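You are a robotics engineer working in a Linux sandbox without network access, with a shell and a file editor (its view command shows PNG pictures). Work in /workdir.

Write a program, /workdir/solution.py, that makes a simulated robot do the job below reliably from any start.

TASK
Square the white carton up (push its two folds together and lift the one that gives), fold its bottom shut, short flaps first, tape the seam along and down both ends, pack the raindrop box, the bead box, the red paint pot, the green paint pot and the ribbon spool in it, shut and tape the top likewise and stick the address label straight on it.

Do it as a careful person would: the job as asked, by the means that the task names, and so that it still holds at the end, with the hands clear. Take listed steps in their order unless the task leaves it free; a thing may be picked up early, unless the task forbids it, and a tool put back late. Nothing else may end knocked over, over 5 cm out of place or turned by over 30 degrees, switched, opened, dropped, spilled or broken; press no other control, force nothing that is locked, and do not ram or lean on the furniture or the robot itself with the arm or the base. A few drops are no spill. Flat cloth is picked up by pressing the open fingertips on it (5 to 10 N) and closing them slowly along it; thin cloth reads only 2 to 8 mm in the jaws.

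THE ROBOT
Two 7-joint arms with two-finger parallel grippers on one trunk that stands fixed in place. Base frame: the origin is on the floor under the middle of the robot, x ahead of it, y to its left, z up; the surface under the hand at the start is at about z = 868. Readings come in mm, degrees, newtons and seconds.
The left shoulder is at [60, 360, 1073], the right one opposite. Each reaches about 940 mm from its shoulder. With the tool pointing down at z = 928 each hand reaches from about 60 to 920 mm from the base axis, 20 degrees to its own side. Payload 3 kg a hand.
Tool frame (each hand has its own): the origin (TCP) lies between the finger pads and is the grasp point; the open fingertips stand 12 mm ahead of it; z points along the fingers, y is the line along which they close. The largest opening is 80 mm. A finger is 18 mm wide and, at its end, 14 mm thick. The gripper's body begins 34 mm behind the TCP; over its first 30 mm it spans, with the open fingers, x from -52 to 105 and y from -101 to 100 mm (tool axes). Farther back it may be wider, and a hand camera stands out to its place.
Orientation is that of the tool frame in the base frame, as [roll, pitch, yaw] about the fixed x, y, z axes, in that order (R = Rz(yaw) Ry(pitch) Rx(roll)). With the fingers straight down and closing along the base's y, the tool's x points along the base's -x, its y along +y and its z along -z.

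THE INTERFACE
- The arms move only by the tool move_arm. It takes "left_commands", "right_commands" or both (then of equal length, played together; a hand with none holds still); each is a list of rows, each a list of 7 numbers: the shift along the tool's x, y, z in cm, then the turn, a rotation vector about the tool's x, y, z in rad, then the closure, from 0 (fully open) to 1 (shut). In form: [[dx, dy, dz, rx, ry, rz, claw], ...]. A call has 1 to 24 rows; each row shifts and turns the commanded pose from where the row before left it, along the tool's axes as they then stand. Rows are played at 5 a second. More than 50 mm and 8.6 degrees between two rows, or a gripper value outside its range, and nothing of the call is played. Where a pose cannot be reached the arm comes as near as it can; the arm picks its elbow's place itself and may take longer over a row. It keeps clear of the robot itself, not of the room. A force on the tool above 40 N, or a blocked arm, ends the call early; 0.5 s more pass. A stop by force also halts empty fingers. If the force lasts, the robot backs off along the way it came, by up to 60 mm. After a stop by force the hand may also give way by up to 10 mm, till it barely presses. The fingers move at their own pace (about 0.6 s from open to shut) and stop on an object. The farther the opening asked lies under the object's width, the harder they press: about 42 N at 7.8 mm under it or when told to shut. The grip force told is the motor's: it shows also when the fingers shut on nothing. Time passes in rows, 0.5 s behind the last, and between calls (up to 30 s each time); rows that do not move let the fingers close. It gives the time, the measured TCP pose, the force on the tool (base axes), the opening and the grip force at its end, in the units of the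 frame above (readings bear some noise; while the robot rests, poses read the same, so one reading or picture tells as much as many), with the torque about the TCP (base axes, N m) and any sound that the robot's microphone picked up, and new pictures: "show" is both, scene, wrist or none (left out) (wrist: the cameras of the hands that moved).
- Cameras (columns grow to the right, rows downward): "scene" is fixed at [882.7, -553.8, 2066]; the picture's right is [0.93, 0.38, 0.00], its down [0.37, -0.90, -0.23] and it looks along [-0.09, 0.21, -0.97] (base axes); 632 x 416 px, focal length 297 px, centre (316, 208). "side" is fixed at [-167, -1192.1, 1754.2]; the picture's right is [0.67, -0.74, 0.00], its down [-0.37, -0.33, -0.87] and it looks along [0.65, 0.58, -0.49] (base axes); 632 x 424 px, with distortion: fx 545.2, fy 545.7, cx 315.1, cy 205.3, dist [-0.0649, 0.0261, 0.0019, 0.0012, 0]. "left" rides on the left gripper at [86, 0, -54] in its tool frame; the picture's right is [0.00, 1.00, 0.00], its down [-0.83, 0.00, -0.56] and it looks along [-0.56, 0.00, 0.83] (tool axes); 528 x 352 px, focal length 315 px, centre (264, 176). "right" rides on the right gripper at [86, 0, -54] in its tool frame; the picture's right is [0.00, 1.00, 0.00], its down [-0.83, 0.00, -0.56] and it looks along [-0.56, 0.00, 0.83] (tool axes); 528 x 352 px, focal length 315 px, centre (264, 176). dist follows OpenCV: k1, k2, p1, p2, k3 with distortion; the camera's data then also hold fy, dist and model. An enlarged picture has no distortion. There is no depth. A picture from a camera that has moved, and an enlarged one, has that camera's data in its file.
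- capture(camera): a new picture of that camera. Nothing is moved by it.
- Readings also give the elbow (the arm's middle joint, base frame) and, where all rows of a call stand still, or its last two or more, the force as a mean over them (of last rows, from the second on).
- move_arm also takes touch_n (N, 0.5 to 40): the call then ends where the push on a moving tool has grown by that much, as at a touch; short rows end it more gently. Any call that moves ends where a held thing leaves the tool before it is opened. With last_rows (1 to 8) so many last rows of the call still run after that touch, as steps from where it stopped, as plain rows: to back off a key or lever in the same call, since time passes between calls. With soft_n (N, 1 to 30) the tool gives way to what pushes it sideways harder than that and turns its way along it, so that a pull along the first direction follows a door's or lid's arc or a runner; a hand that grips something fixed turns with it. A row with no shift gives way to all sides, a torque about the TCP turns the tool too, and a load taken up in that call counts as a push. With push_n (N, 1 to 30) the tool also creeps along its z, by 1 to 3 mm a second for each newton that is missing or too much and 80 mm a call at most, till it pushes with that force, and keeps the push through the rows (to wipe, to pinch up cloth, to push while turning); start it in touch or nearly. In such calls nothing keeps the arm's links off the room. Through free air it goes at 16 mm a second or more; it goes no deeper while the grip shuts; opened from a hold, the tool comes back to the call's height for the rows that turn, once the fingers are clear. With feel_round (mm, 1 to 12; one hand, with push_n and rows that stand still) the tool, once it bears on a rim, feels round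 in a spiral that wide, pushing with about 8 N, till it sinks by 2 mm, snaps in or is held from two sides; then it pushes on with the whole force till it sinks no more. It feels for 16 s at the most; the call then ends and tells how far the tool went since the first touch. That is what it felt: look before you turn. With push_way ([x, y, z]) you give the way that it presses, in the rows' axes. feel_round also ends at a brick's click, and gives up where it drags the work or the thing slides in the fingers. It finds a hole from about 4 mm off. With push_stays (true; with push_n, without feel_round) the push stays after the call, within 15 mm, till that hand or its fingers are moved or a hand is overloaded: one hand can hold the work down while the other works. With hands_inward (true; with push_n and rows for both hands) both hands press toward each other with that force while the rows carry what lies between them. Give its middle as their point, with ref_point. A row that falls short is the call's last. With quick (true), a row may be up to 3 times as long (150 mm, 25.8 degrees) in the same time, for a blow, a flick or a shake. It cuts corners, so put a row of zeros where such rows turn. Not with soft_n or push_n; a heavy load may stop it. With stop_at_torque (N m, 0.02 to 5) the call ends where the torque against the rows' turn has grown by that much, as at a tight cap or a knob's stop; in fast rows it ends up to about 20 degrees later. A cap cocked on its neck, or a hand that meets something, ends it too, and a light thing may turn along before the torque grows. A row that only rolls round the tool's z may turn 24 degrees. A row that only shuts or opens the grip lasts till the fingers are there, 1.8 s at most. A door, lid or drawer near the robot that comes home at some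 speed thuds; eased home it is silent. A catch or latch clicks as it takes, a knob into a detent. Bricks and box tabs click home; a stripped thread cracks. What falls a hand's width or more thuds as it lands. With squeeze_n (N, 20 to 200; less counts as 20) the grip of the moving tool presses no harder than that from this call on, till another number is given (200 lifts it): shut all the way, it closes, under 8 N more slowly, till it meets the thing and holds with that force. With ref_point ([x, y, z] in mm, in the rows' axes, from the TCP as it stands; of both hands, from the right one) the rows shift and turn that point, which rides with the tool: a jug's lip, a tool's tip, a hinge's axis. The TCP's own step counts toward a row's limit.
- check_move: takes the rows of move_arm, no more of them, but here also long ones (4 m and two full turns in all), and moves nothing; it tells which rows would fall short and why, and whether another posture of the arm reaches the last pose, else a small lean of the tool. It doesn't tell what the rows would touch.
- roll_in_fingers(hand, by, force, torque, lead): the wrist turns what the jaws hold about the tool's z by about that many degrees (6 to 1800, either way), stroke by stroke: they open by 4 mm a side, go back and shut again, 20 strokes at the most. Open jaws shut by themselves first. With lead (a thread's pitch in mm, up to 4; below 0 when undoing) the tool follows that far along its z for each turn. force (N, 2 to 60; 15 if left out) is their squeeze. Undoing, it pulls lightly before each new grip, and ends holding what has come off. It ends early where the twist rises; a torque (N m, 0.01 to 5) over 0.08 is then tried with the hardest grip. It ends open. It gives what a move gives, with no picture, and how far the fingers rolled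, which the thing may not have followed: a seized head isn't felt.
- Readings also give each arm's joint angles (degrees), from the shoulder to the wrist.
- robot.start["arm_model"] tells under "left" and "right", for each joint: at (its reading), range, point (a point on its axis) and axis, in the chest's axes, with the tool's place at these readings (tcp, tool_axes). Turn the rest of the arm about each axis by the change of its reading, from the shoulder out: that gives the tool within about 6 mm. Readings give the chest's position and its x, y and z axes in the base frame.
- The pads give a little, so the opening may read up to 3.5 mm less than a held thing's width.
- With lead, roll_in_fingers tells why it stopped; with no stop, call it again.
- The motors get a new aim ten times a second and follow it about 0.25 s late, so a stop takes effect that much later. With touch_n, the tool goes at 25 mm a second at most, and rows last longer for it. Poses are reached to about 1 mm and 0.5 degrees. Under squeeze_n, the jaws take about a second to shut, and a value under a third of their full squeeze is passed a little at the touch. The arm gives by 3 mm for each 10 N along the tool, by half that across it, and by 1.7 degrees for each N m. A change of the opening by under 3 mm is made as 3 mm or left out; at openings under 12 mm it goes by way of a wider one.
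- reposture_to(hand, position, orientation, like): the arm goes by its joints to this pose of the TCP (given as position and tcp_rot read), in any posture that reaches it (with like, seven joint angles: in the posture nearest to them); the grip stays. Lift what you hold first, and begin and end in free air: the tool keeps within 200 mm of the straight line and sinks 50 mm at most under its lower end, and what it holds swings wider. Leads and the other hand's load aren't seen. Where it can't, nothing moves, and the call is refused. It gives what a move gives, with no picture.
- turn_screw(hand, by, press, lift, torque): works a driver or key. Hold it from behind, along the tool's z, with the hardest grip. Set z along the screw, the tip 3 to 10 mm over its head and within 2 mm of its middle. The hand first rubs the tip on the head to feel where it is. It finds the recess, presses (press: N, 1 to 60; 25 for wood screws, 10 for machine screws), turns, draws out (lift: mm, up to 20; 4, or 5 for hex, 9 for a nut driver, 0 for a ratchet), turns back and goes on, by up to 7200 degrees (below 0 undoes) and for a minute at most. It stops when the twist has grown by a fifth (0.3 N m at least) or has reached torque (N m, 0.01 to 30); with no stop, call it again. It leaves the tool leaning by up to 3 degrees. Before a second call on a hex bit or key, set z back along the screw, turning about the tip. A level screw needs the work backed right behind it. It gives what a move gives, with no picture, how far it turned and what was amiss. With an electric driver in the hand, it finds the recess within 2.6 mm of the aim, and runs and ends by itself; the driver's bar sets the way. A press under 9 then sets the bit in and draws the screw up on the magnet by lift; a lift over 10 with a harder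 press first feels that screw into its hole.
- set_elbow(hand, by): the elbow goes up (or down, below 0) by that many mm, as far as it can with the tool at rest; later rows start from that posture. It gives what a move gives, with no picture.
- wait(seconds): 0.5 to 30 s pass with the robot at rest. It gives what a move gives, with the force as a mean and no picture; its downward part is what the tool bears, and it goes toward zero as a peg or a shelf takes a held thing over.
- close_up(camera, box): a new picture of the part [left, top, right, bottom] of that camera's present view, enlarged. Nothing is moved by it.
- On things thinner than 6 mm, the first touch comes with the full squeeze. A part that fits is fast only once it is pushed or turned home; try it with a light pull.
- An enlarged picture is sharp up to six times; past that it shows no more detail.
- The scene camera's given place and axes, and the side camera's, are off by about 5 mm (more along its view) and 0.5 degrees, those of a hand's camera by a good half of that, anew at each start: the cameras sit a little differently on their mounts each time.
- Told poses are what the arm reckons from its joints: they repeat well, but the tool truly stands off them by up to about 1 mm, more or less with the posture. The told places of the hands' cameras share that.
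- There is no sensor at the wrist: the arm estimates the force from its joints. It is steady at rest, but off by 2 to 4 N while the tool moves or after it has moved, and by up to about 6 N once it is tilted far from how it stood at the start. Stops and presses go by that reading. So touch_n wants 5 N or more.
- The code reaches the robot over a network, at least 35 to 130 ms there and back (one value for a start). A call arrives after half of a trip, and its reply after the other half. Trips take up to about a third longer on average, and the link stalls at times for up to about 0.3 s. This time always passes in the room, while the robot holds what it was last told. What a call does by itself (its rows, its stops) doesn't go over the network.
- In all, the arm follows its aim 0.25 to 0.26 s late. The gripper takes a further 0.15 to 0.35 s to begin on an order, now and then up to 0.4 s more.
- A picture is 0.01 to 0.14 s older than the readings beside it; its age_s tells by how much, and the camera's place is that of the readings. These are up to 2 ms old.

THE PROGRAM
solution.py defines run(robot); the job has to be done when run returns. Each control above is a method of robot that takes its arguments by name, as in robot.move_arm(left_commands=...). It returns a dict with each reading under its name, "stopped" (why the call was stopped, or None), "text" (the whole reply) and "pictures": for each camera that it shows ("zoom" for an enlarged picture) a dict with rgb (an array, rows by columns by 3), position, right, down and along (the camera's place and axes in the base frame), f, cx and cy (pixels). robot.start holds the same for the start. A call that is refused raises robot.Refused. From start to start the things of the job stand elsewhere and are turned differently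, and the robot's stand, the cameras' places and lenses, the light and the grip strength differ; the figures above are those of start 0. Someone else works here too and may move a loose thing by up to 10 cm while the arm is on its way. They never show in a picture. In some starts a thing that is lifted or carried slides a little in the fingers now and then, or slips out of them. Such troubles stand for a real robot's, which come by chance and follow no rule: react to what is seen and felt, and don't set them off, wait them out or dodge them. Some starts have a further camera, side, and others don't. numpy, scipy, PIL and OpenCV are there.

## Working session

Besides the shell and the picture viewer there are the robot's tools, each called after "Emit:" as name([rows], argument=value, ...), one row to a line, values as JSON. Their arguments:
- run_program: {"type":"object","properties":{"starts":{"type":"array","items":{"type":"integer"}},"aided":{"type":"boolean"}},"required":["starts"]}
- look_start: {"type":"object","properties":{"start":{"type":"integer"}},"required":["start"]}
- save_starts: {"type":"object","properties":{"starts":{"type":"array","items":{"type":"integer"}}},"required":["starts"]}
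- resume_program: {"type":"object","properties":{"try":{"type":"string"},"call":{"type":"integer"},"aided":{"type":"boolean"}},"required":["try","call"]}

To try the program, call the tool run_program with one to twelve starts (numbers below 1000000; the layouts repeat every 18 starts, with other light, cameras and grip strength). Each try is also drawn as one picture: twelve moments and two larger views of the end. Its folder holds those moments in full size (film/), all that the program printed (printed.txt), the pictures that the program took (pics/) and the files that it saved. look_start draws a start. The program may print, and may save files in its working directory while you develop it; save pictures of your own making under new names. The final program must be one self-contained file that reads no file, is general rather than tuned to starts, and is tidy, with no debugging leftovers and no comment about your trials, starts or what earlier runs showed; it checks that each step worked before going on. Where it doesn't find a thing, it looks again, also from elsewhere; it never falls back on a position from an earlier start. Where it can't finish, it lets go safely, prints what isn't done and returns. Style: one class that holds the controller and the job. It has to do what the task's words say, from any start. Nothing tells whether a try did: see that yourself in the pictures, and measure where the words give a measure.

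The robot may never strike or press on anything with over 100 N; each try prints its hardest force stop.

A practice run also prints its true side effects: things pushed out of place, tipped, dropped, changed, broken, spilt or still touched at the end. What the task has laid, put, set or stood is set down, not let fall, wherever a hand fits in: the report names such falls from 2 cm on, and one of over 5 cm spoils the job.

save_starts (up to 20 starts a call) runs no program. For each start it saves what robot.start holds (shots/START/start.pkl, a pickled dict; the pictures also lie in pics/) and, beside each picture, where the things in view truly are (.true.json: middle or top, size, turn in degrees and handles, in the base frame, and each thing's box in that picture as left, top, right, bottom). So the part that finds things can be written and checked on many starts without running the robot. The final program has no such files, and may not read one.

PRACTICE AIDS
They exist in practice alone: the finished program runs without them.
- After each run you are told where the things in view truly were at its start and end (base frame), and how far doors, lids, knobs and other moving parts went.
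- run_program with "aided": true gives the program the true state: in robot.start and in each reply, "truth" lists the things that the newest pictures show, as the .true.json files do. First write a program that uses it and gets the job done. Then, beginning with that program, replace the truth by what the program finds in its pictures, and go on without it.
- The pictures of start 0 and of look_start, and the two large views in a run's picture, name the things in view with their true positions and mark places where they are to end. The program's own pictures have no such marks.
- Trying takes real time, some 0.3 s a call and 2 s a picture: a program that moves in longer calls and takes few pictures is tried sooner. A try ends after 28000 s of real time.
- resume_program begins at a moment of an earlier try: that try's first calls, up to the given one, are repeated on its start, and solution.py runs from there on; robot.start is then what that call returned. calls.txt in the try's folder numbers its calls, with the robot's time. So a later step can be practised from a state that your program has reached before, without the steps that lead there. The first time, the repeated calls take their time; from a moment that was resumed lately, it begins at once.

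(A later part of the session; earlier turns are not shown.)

```bash
cd /workdir; ls runs | tail -20; wc -l dev/*.py
```

```text
133_start12007
133_start12009
133_start12011
133_start12012
133_start12015
133_start12016
134_start11032
135_start11032
136_start13014
136_start13016
136_start13018
136_start13021
136_start13022
136_start13025
136_start13026
136_start13027
136_start13028
136_start13029
136_start13030
136_start13031
   143 dev/aid.py
     9 dev/b.py
    18 dev/cap.py
    24 dev/chk.py
    21 dev/chk2.py
    12 dev/e1.py
    14 dev/e10.py
    23 dev/e11.py
    15 dev/e12.py
    18 dev/e13.py
    22 dev/e14.py
    21 dev/e15.py
    30 dev/e16.py
    25 dev/e17.py
    24 dev/e18.py
    16 dev/e19.py
    19 dev/e2.py
    20 dev/e20.py
    15 dev/e20h.py
    11 dev/e21.py
    16 dev/e22.py
    19 dev/e23.py
     2 dev/e24.py
    16 dev/e25.py
     6 dev/e26.py
   107 dev/e27.py
    68 dev/e28.py
    38 dev/e29.py
    11 dev/e3.py
     4 dev/e30.py
    32 dev/e4.py
     5 dev/e5.py
     8 dev/e6.py
    24 dev/e7.py
     9 dev/e8.py
    20 dev/e9.py
    39 dev/ed.py
    18 dev/final.py
    12 dev/g3.py
     8 dev/g4.py
    17 dev/g5.py
    14 dev/g6.py
    16 dev/g7.py
    19 dev/g8.py
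    19 dev/g9.py
    29 dev/gs.py
    20 dev/gs2.py
    11 dev/gun.py
    23 dev/gunmeas.py
    15 dev/handview.py
   486 dev/head.py
   704 dev/job.py
   218 dev/job2.py
    56 dev/kin.py
   146 dev/lib.py
    17 dev/maps.py
    12 dev/off.py
    26 dev/ov.py
    10 dev/pv.py
   338 dev/see.py
    12 dev/sheet.py
    13 dev/st.py
     9 dev/stages.py
     2 dev/sub.py
     3 dev/t1.py
    20 dev/t2.py
    32 dev/t3.py
     8 dev/tdrag.py
    44 dev/v1.py
     9 dev/v10.py
    13 dev/v11.py
    28 dev/v12.py
    18 dev/v13.py
    39 dev/v14.py
    16 dev/v15.py
    31 dev/v16.py
    14 dev/v17.py
    12 dev/v18.py
    10 dev/v19.py
    14 dev/v2.py
    13 dev/v20.py
    25 dev/v21.py
    11 dev/v22.py
    19 dev/v23.py
    11 dev/v24.py
    36 dev/v3.py
    13 dev/v4.py
     9 dev/v5.py
    14 dev/v6.py
     8 dev/v7.py
     7 dev/v8.py
     8 dev/v9.py
    17 dev/w1.py
    12 dev/w1b.py
    16 dev/w2.py
    16 dev/w3.py
    22 dev/w4.py
     9 dev/w5.py
    16 dev/w6.py
    11 dev/w7.py
    13 dev/x.py
  3811 total
```

```bash
cd /workdir/dev; python3 chk2.py 136_start13014 136_start13016 136_start13018 136_start13022 136_start13025 136_start13026
```

```text
/workdir/runs/136_start13014 [459, 968]
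/workdir/runs/136_start13016 [433, 888]
/workdir/runs/136_start13018 [456, 974]
/workdir/runs/136_start13022 [451, 937]
/workdir/runs/136_start13025 [456, 910]
/workdir/runs/136_start13026 [471, 935]
```

View /workdir/pics/s.png

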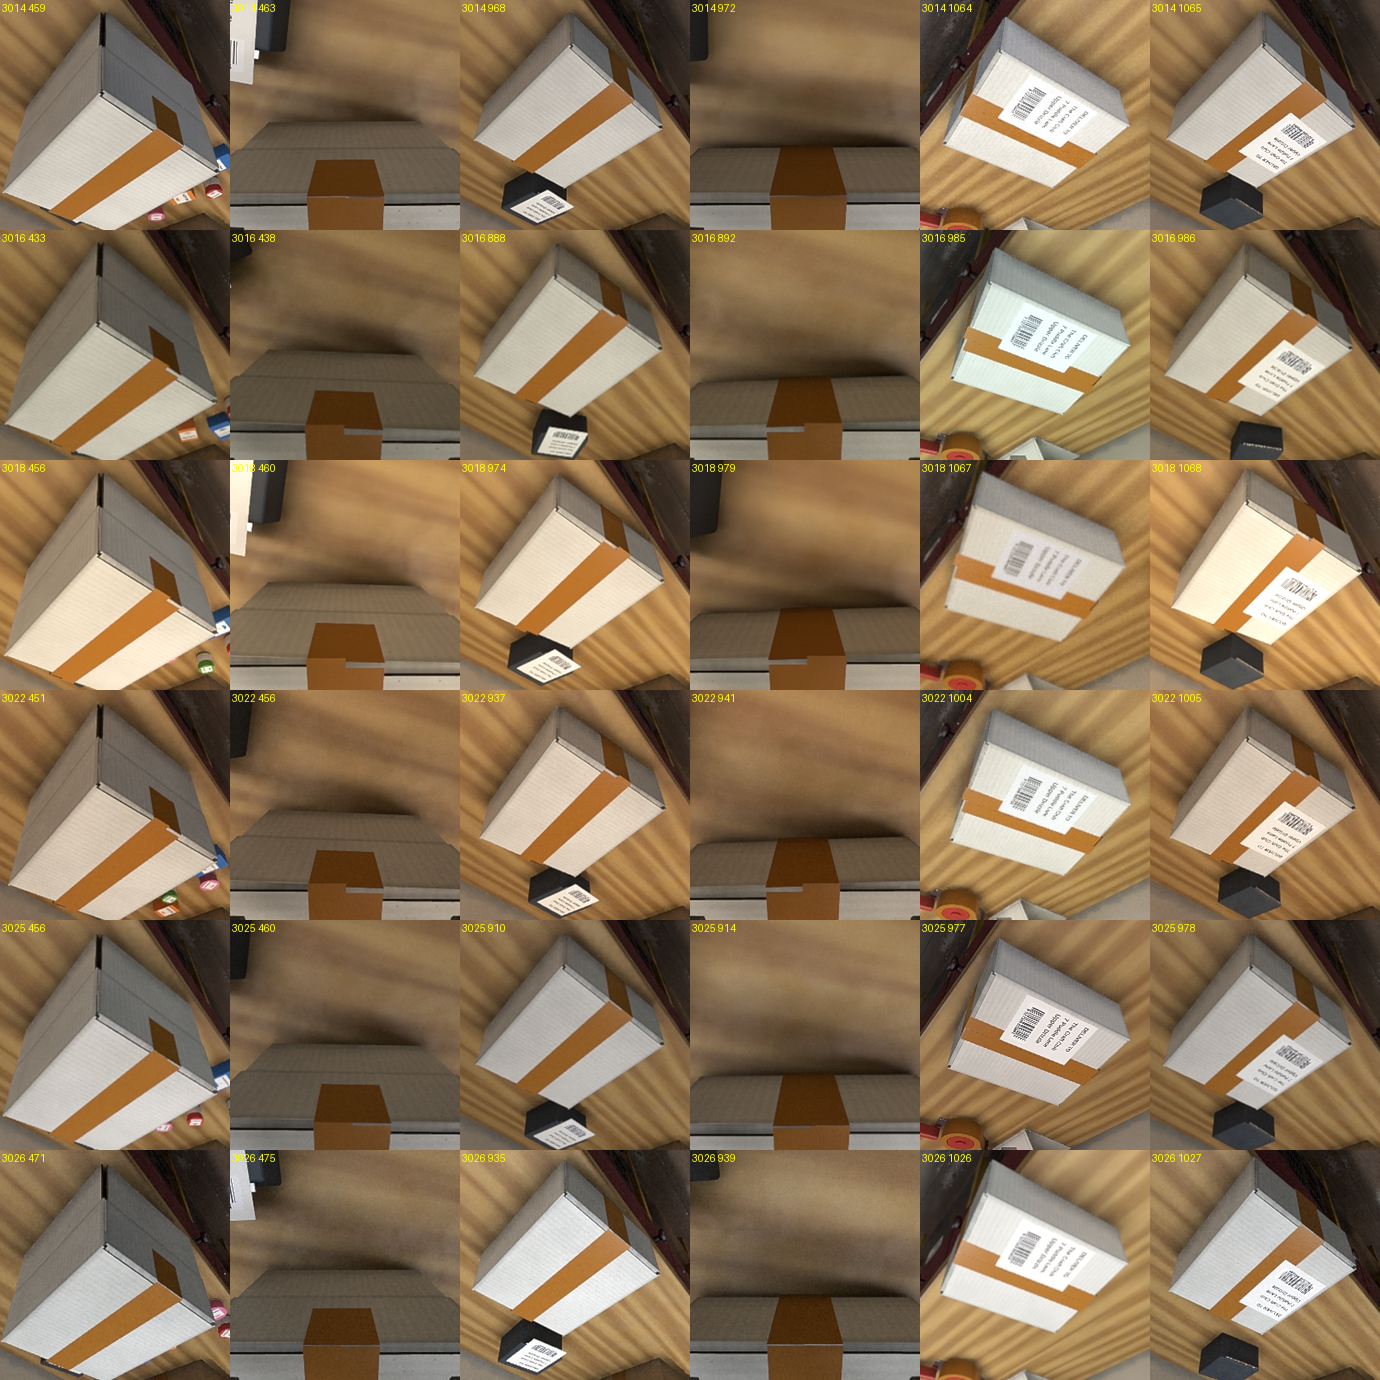

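```bash
cd /workdir/dev; cat chk2.py; cat sheet.py; ls /workdir/runs/136_start13021; ls /workdir/runs/136_start13021/pics | wc -l; cat /workdir/runs/136_start13021/printed.txt
```

```text
# unaided runs: for each taping: near end + top, far end; last: label
import sys,glob,os,numpy as np
from PIL import Image,ImageDraw
runs=[x for a in sys.argv[1:] for x in sorted(glob.glob(f'/workdir/runs/{a}*'))]
rows=[]
for r in runs:
    P=sorted((int(os.path.basename(f).split('_')[0]),os.path.basename(f)[:-4].split('_')[1],f) for f in glob.glob(r+'/pics/*.png'))
    pairs=[i for i in range(1,len(P)) if P[i][1]=='right' and P[i-1][1]=='left' and P[i][0]==P[i-1][0]+1]
    after=[i for i in pairs if i>6 and all(P[j][1]=='right' for j in range(i-5,i-1)) and i+2<len(P) and P[i+1][1]=='right' and P[i+2][1]=='right']
    t=[]
    def tile(i,box):
        im=Image.open(P[i][2]).convert('RGB').crop(box).resize((230,230),Image.LANCZOS)
        ImageDraw.Draw(im).text((2,2),r[-4:]+' '+str(P[i][0]),fill=(255,255,0)); t.append(im)
    for i in (after[:1]+after[-1:]):
        tile(i,(150,0,400,250)); tile(i+1,(130,0,400,270))
    tile(pairs[-1]-1,(140,0,390,250)); tile(pairs[-1],(150,0,400,250))
    rows.append(t); print(r,[P[i][0] for i in after])
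W=Image.new('RGB',(230*6,230*len(rows)))
for y,t in enumerate(rows):
    for x,im in enumerate(t): W.paste(im,(230*x,230*y))
W.save('/workdir/pics/s.png')
import sys,glob
from PIL import Image, ImageDraw
run=sorted(glob.glob('/workdir/runs/*'))[-1] if sys.argv[1]=='-' else glob.glob(f'/workdir/runs/{sys.argv[1]}*')[0]
cols=int(sys.argv[2]); names=[]
for a in sys.argv[3:]: names+=sorted(glob.glob(f'{run}/{a}.png'))
w,h=(632,421) if cols<=3 else (474,316)
W=Image.new('RGB',(w*cols,h*((len(names)+cols-1)//cols)))
for i,n in enumerate(names):
    im=Image.open(n).convert('RGB'); 
    if im.size[0]>w: im=im.resize((w,int(im.size[1]*w/im.size[0])),Image.LANCZOS)
    ImageDraw.Draw(im).text((4,4),n.split('/')[-1],fill=(255,255,0)); W.paste(im,(w*(i%cols),h*(i//cols)))
if names: W.save('/workdir/pics/s.png'); print(run,W.size)
calls.txt
film
film.png
pics
printed.txt
solution.py
234
Setback: could not pick up the bead box
Setback: could not pick up the bead box
Setback: could not pick up the bead box
Setback: could not pick up the bead box
Setback: could not get the bead box into the carton
Not done: pack the bead box; pack the red paint pot; pack the green paint pot; pack the ribbon spool; fold its top shut; tape its top; stick the label on
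```

```bash
cd /workdir/dev; python3 chk2.py 136_start13027 136_start13028 136_start13029 136_start13030 136_start13031; cp /workdir/pics/s.png /workdir/pics/s2.png
```

```text
/workdir/runs/136_start13027 [461, 923]
/workdir/runs/136_start13028 [451, 906]
/workdir/runs/136_start13029 [409, 865]
/workdir/runs/136_start13030 [479, 932]
/workdir/runs/136_start13031 [422, 883]
```

View /workdir/pics/s2.png

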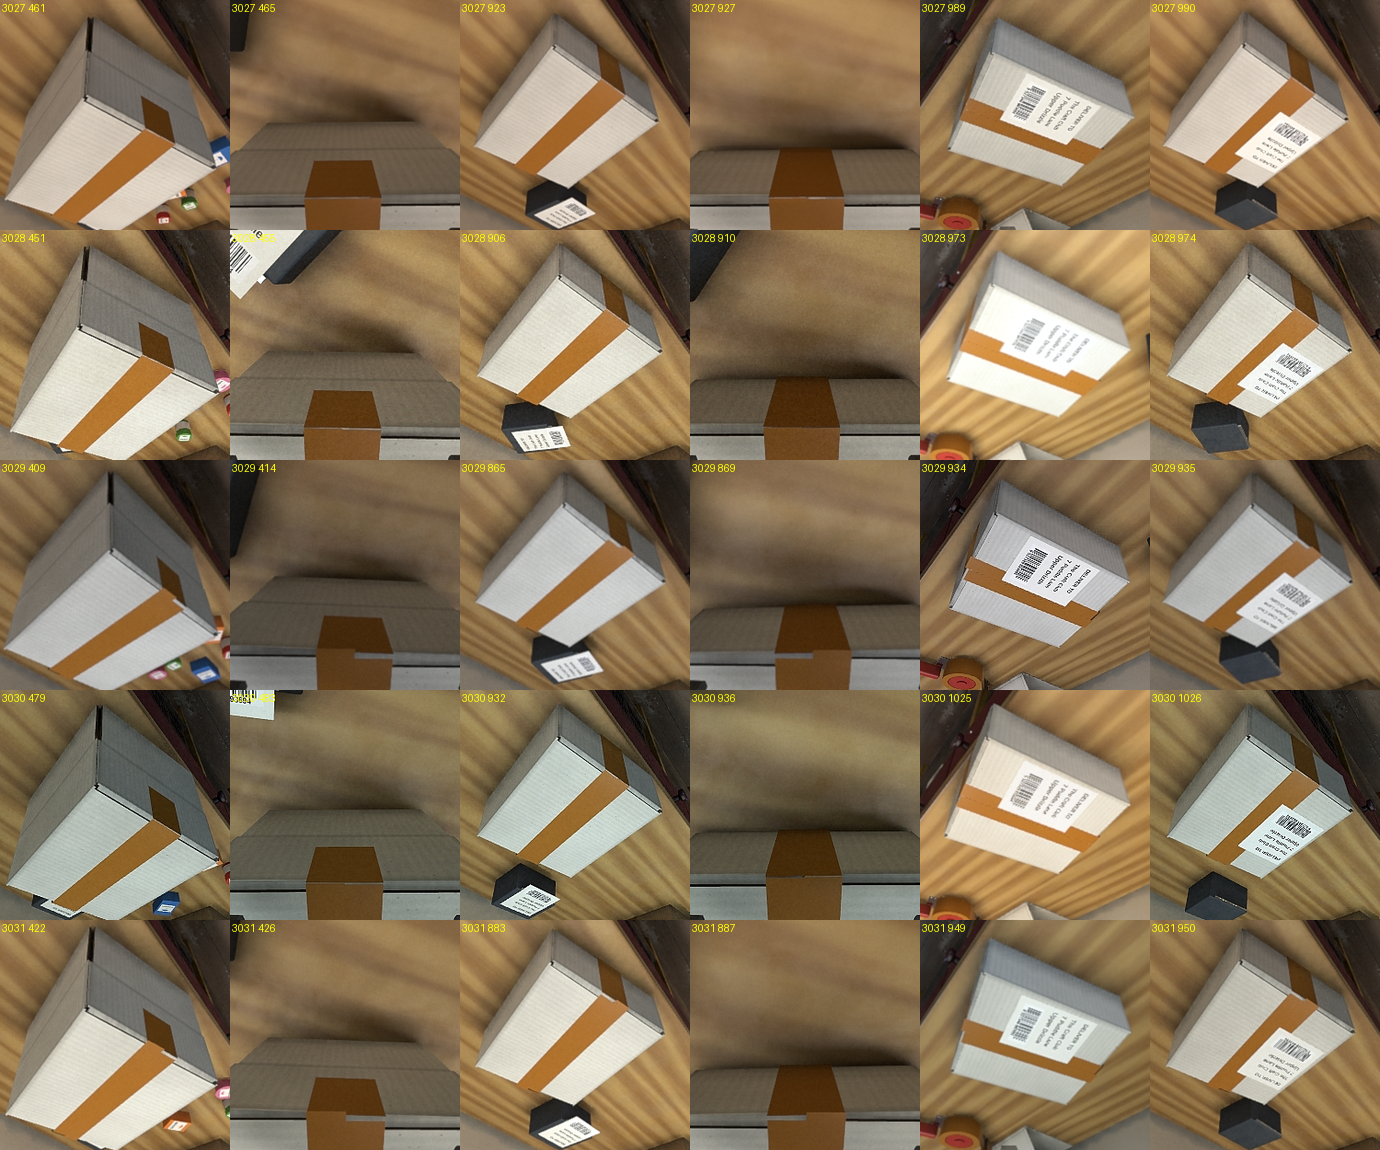

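View /workdir/runs/136_start13021/film.png

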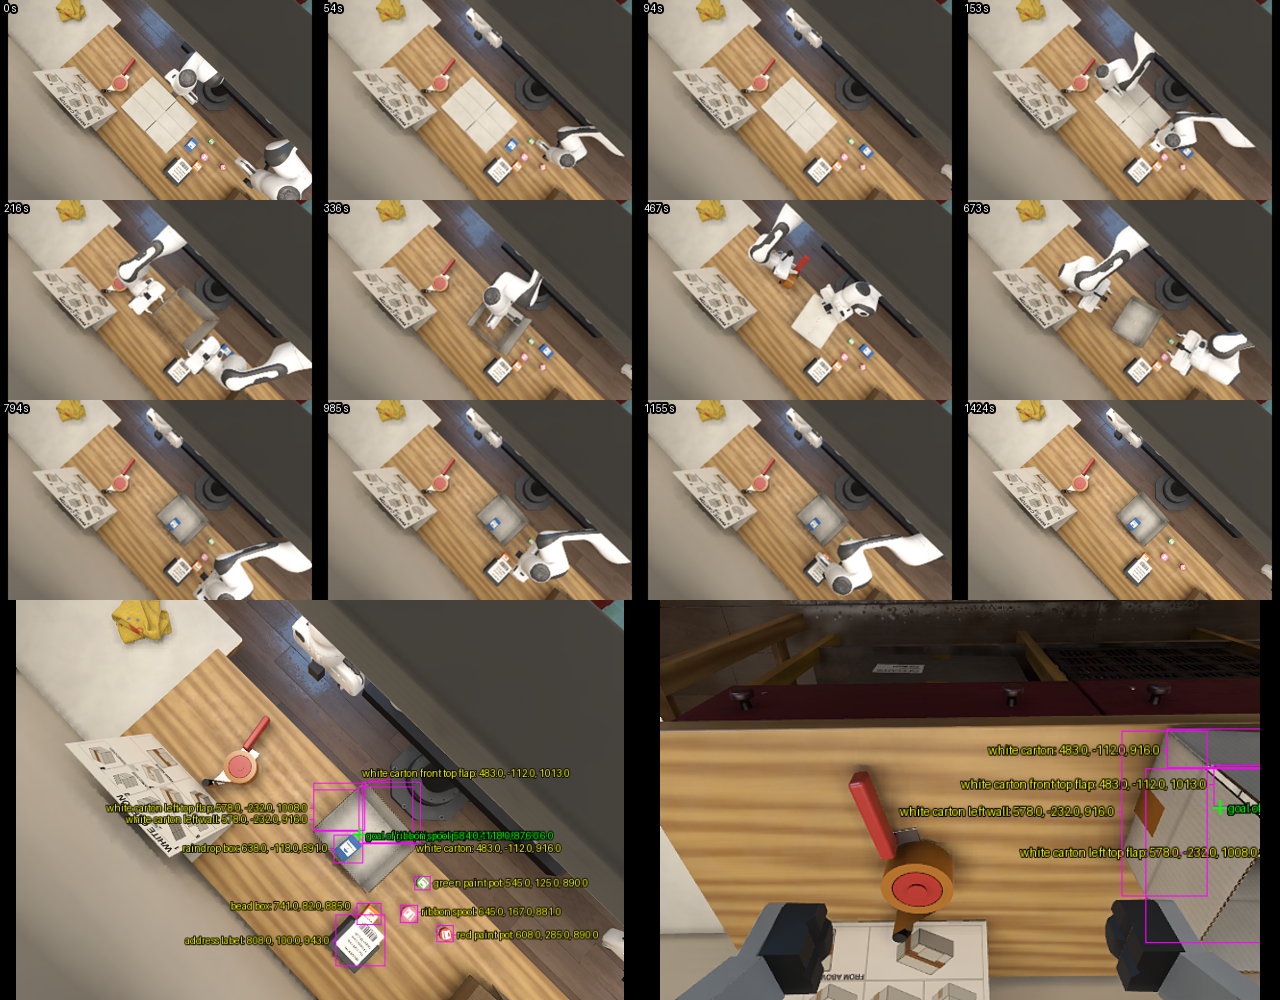

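```bash
cd /workdir/dev; sed -n 1,290p job.py
```

```text
    # ---------------------------------------------------------------- planning

    def feeder_outline(self):
        return outline(*self.label, -60, 82, -61, 61)

    def thing_outline(self, name):
        width, length = self.size[name][:2]
        return outline(*self.things[name], -length / 2, length / 2, -width / 2, width / 2)

    def choose_places(self):
        """Where the carton is squared up, taped and packed, clear of the rest and in reach."""
        feeder = self.feeder_outline()
        roll = self.gun[0] + turn(Z, self.gun[1]) @ GUN_ROLL
        behind_gun = outline(vec(self.edge + 385, roll[1]), 0, 0, 200, -300, 150)

        def station(x, y):
            """Turned so that the right arm is neither folded up at one end nor stretched at the other."""
            return vec(x, y, BENCH), 10 + (580 - x) / 10 + (y + 190) / 25

        def room(place):
            middle, yaw = place
            body = outline(middle, yaw, *BODY)
            return min(body[:, 0].min() - self.edge + 10,
                       gap(body, feeder) - 20,
                       gap(outline(middle, yaw, 0, 200, -35, 35), feeder) - 10,
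                       gap(outline(middle, yaw, 100, 260, -280, 0), behind_gun),
                       body[:, 1].min() - roll[1] - 260,
                       spare("left", middle + turn(Z, yaw) @ vec(40, LONG_HINGE, 300)) - 10,
                       middle[0] - 520, 652 - middle[0], 25) - abs(middle[1] + 200) / 50

        self.station = max((station(x, y) for x in range(510, 670, 4) for y in range(-290, -60, 5)), key=room)
        y = self.station[0][1]

        def rightmost(x, z, least):
            """The farthest place to the right, from `least` on, that the left hand has in reach."""
            return next(y for y in np.arange(least, 300, 5) if spare("left", vec(x, y, BENCH + z)) > 15)

        x = max(self.edge + 112, 505)       # close to the robot, a full quarter turn would bring the arms together
        self.packing = vec(x, rightmost(x + 43, 245, y), BENCH), min(90 + (x - 600) / 8, 90)
        x = self.edge + 100
        self.squaring = vec(x, rightmost(x, 190, roll[1] + 142 - FLAT[2] + 135) - 135, BENCH), 0

    # ------------------------------------------------------------ small things

    def hand_room(self, p, yaw, opening, obstacles):
        """Room round a hand that points down with its TCP at p; obstacles: (outline, top)."""
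        reach = opening / 2
        parts = [((-9, 9, reach, reach + 15), -TIP), ((-9, 9, -reach - 15, -reach), -TIP),
                 ((-11, 11, -reach - 26, reach + 26), 14), ((-20, 20, -101, 101), 34),
                 ((20, 52, -17, 17), 43), ((-110, -20, -13, 13), 48), ((-56, 56, -56, 56), 105)]
        return min([gap(outline(p, yaw, *box), shape) for box, height in parts
                    for shape, top in obstacles if top + 3 > p[2] + height], default=99)

    def obstacles(self, but=None):
        found = [(outline(*self.label, *box), BENCH + LABEL_HEIGHT + 2) for box in (FEEDER, LABEL)]
        found.append((outline(vec(self.edge, self.left_end - 6), 0, 0, 500, 0, 400), BENCH + 250))
        found += [(self.thing_outline(name), BENCH + self.size[name][2])
                  for name in self.things if name != but]
        if self.carton is not None:
            found.append((outline(*self.carton, *BODY), BENCH + 200))
        return found

    def grasp(self, name, by, packing):
        """TCP, yaw and the thing's width between the jaws, with the hand turned `by` on it."""
        width, length, height, is_round = self.size[name]
        middle, lie = self.things[name]
        under, _, off_centre = PACKED[name][1:] if packing else (LOWEST, 0, 0)
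        p = middle - turn(Z, lie + by) @ X * (off_centre if self.size[name] == THINGS[name] else 0)
        p[2] = BENCH + max(height - 9, 24, LOWEST - under)      # any lower, a pad would jam in the spool
        return p, lie + by, width if is_round or by % 180 == 0 else length

    def choose_grasp(self, name, hands, packing):
        """The roomiest grasp: its room, the hand and its turn on the thing."""
        width, length, _, is_round = self.size[name]
        obstacles = self.obstacles(but=name)

        def rated(hand, by):
            p, yaw, span = self.grasp(name, by, packing)
            room = self.hand_room(p, yaw, span + 16, obstacles)
            return min(room, 14) + self.comfort(hand, p, yaw) - (0 if span == width else 5), room, hand, by

        turns = range(PACKED[name][2] if packing else 0, 360, 10 if is_round else 180 if packing or length > 70 else 90)
        return max(rated(hand, by) for hand in hands for by in turns)[1:]

    def comfort(self, hand, p, yaw):
        """Falls as a hand that points down nears the end of its reach or of its wrist's range."""
        return (min(spare(hand, p + 110 * Z) - 10, 0) / 2 + min(self.unwound(hand, p, yaw)[1] - 40, 0) / 3
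                - abs(wrap(yaw)) / 200 - norm(p - SHOULDER[hand]) / 200)

    def drag(self, hand, start, yaw, end, end_yaw, opening):
        """Slides a thing slowly along the bench under the fingertips, which bear on its top at `start`."""
        lean = leaning(hand, start + 80 * Z, yaw)
        p = start - TIP * down(yaw) @ lean @ Z
        self.travel(hand, start, yaw, opening)
        self.move(mm=25, **{hand: [(p + 68 * Z, down(yaw) @ lean)]})
        if self.descend(hand, p + 8 * Z) and self.feel(hand, -Z, 8, 18, step=1):
            goal = self.aim[hand][0] + (end - start) * (1, 1, 0), down(end_yaw) @ lean
            self.move(mm=3, deg=1, options={"touch_n": 22}, **{hand: [goal]})
        self.rise(hand, start[2] + 110)

    def drag_clear(self, name, hands, packing):
        """Slides a thing to where the hand has room and reach to grip it."""
        (middle, lie), obstacles = self.things[name], self.obstacles(but=name)
        if self.carton is None:
            obstacles.append((outline(*self.flat, *FLAT), BENCH + 10))

        def worth(step):
            gaps = []
            for part in (0.5, 1):
                self.things[name] = middle + part * step, lie
                gaps += [gap(self.thing_outline(name), shape) for shape, _ in obstacles]
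            return (min(self.choose_grasp(name, hands, packing)[0], 14) + 2 * min(*gaps, 10) - norm(step) / 50
                    + 10 * min(middle[0] + step[0] - self.edge - 45, 0)
                    + min(max(spare(hand, middle + step + 110 * Z) for hand in hands) - 10, 0) / 2)

        def ease(hand, yaw):
            return (min(self.hand_room(p + 4 * Z, yaw, 8, obstacles) for p in (top, top + step)) / 4
                    + min(spare(hand, top + 80 * Z, down(yaw) @ leaning(hand, top + 80 * Z, yaw) @ Z), 0)
                    + self.comfort(hand, top, yaw))

        step = max((turn(Z, way) @ X * far for way in range(0, 360, 30) for far in (30, 55, 80)), key=worth)
        self.things[name] = middle + step, lie
        top = middle + self.size[name][2] * Z
        _, hand, yaw = max((ease(hand, yaw), hand, yaw) for hand in hands for yaw in range(0, 360, 15))
        self.drag(hand, top, yaw, top + step, yaw, 8)

    def in_the_way(self, name, hands):
        """A neighbour that can be picked up and without which there is room to grip the thing for packing."""
        for other in [each for each in self.things if each != name]:
            place = self.things.pop(other)
            room = self.choose_grasp(name, hands, True)[0]
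            self.things[other] = place
            if min(room, self.choose_grasp(other, hands, False)[0]) > 4:
                return other
        return None

    def make_room(self, name, hand, hands, packing):
        """For a thing that the hand does not fit round: moves the carton, a neighbour or the thing itself."""
        place = self.carton
        if place is not None and gap(self.thing_outline(name), outline(*place, *BODY)) < 40:
            self.place_carton((place[0] - 55 * Y, place[1]), OPEN)
            self.set_aside(name, hands)
            self.place_carton(place, OPEN)
        elif neighbour := packing and self.in_the_way(name, hands):
            self.set_aside(neighbour, hands)
        else:
            self.drag_clear(name, (hand,), packing)

    def take(self, name, hands, packing=False):
        """Picks a thing up; tells the hand, the grasp and the thing's width in it."""
        for tries in range(10):
            room, hand, by = self.choose_grasp(name, hands, packing)
            self.park(*(other for other in HANDS if other != hand))
            p, yaw, span = self.grasp(name, by, packing)
            self.travel(hand, p, yaw, span + 16)
            close = self.hand_room(p + 80 * Z, yaw, span + 16, self.obstacles(but=name)) > 3
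            self.move(**{hand: [(p + 80 * Z if close else None,)] * 3})
            (middle, lie), size = self.things[name], self.size[name]
            found = self.see_thing(name, [self.view(hand)], around(middle, 120))
            if not found:
                self.find_thing(name, hand)
                continue
            self.things[name] = found[0], 0 if self.size[name][3] else lie + wrap(found[1] - lie, 180)
            if norm(found[0] - middle) > 15 or abs(self.things[name][1] - lie) > 15 or self.size[name] != size:
                continue
            if spare(hand, p + 60 * Z) < 0:
                self.drag_clear(name, hands, packing)
                continue
            if room < 3:
                self.make_room(name, hand, hands, packing)
                continue
            p, yaw, _ = self.grasp(name, by, packing)
            self.move(**{hand: [(p + 60 * Z, down(yaw))]})
            if self.descend(hand, p):
                self.jaws(hand, SHUT_ON_THING)
                self.rise(hand, p[2] + 15)
                if self.holds(hand, span) or name in self.fallen and self.carries(hand):
                    return hand, p, yaw, span
                self.move(mm=12, options={"touch_n": 6}, **{hand: [(p,)]})
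                self.jaws(hand, span + 16)
            if tries > 2:
                self.fallen.add(name)
        raise Stuck(f"could not pick up the {name}")

    def set_down(self, hand, p, above=14):
        """Lowers what the hand holds to p, or till it bears, and lets go."""
        if self.descend(hand, p + above * Z):
            self.feel(hand, -Z, 3, above + 1, step=2.5)
        self.jaws(hand, min(self.width(hand) + 12, 80))

    def zones(self):
        """The parts of the bench that the work on the carton takes up from now on."""
        zones = [outline(*self.station, -175, 230, -200, 175), outline(*self.packing, -140, 175, -160, 125)]
        if self.carton is None:
            zones += [outline(*self.flat, -160, 160, -330, 130), outline(*self.squaring, -170, 170, -340, 165),
                      outline(vec(self.edge + 120, self.station[0][1]), 0, -170, 170, -170, 170)]
        return zones

    def free_spot(self, name, hand, span):
        """Where, and with which yaw, a hand can leave a thing for the left one to pick up again."""
        obstacles, zones = self.obstacles(but=name), self.zones()
        length = sum(self.size[name][:2]) - span

        def worth(place):
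            p, yaw = vec(place[0], place[1], BENCH + 20), place[2]
            shape = outline(p, yaw, -length / 2, length / 2, -span / 2, span / 2)
            apart = min(gap(shape, other) for other, _ in obstacles)
            room = self.hand_room(p, yaw, span + 16, obstacles)
            lack = min(apart - 8, room - 5, self.unwound(hand, p, yaw)[1] - 15,
                       *(spare(each, p + 110 * Z) - 10 for each in (hand, "left")), 0)
            return (100 * lack + 10 * min(*(gap(shape, zone) - 10 for zone in zones), 0)
                    + min(apart, 42) + min(room, 14) + self.comfort(hand, p, yaw) - place[1] / 50)

        x, y, yaw = max(itertools.product(np.arange(45, 300, 15) + self.edge, np.arange(-60, self.left_end - 50, 15),
                                          (0, 90, 180, -90)), key=worth)
        return vec(x, y, BENCH), yaw

    def set_aside(self, name, hands):
        hand, p, _, span = self.take(name, hands)
        spot, yaw = self.free_spot(name, hand, span)
        self.travel(hand, spot, yaw)
        if self.carries(hand):
            self.set_down(hand, vec(spot[0], spot[1], p[2]))
        if self.aim[hand][0][2] > p[2] + 20:
            self.fallen.add(name)
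        self.things[name] = vec(*self.aim[hand][0][:2], BENCH), yaw + (0 if span == self.size[name][0] else 90)

    def clear_bench(self):
        """Moves the things that lie where the carton is to be worked on, or out of reach."""
        for name in sorted(self.things, key=lambda n: -self.things[n][0][1]):
            for _ in range(3):
                self.find_thing(name, "left" if self.things[name][0][1] > -150 else "right")
                if (min(gap(self.thing_outline(name), zone) for zone in self.zones()) > 0
                        and spare("left", self.things[name][0] + 135 * Z) > 5):
                    break
                self.set_aside(name, HANDS)
        self.park(*HANDS)

    # ------------------------------------------------------------- squaring up

    def slide_flat(self):
        """Slides the flat carton under the fingertips to where both hands reach its folds."""
        goal = self.squaring[0]
        for slack in (1, 1, 1, 1.5, 2, 2):
            self.find_flat()
            middle, yaw = self.flat
            if norm((middle - goal)[:2]) < 12 * slack and abs(yaw) < 3 * slack:
                return
            spot = vec(0, -100, 16)
            self.drag("right", middle + turn(Z, yaw) @ spot, yaw, goal + spot, 0, 80)
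            self.flat = goal, 0
        raise Stuck("could not slide the flat carton into place")

    def square_up(self):
        """Pushes the folds together, lifts the right one, and takes the tube between the hands."""
        middle, yaw = self.flat
        M = turn(Z, yaw)

        def at(y, z, R=None, opening=None):
            return vec(middle[0], middle[1], BENCH) + M @ vec(0, y, z), None if R is None else M @ R, opening

        straddle = turn(X, 10) @ down()
        self.must(left=self.swing("left", at(FLAT[3] + 20, 130)[0], yaw - 90, 40))
        self.must(right=self.swing("right", at(FLAT[2] + 26, 130)[0], yaw, 80) + [(None,)] * 2)
        if not self.stayed(self.flat, self.flat_shape, "white", *HANDS):
            raise Stuck("the flat carton has moved")
        self.must(mm=20, left=[at(FLAT[3] + 20, 70)], right=[at(FLAT[2] + 26, 70, straddle)])
        if not (self.descend("left", at(FLAT[3] + 20, 15.5)[0]) and self.descend("right", at(FLAT[2] + 26, 23.2)[0])):
            raise Stuck("something is in the way at the flat carton's folds")
        if not self.squeeze(M @ Y, 24, 32):
            raise Stuck("the flat carton's folds were not felt")
        touch = {hand: (M.T @ (self.pose(hand)[0] - middle))[1] for hand in HANDS}
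        give = {hand: (M.T @ (self.aim[hand][0] - middle))[1] - touch[hand] for hand in HANDS}

        def lift(*angles):
            """From 64 degrees on the wall bears on the left hand's housing, which goes along."""
            ways = {"left": [], "right": []}
            for angle in angles:
                s, c = sincos(angle)
                share = np.interp(angle, (10, 20, 50, 70), (1, 0.6, 0.3, 0.1))
                lean = np.interp(angle, (10, 55), (0, 10))
                along = 76 * (vec(*sincos(max(angle, 64))) - sincos(64))
                ways["left"].append(at(touch["left"] + share * give["left"] + lean * 0.3 - along[1],
                                       15.5 + lean * 0.4 + along[0], turn(X, -lean) @ down(-90)))
                ways["right"].append(at(touch["right"] + share * give["right"] + 200 * (1 - c),
                                        16 + 200 * s - min(angle / 20, 2)))
            self.must(mm=8, **ways)

        lift(5, 10)
        lift(20, 30, 40, 50)
```

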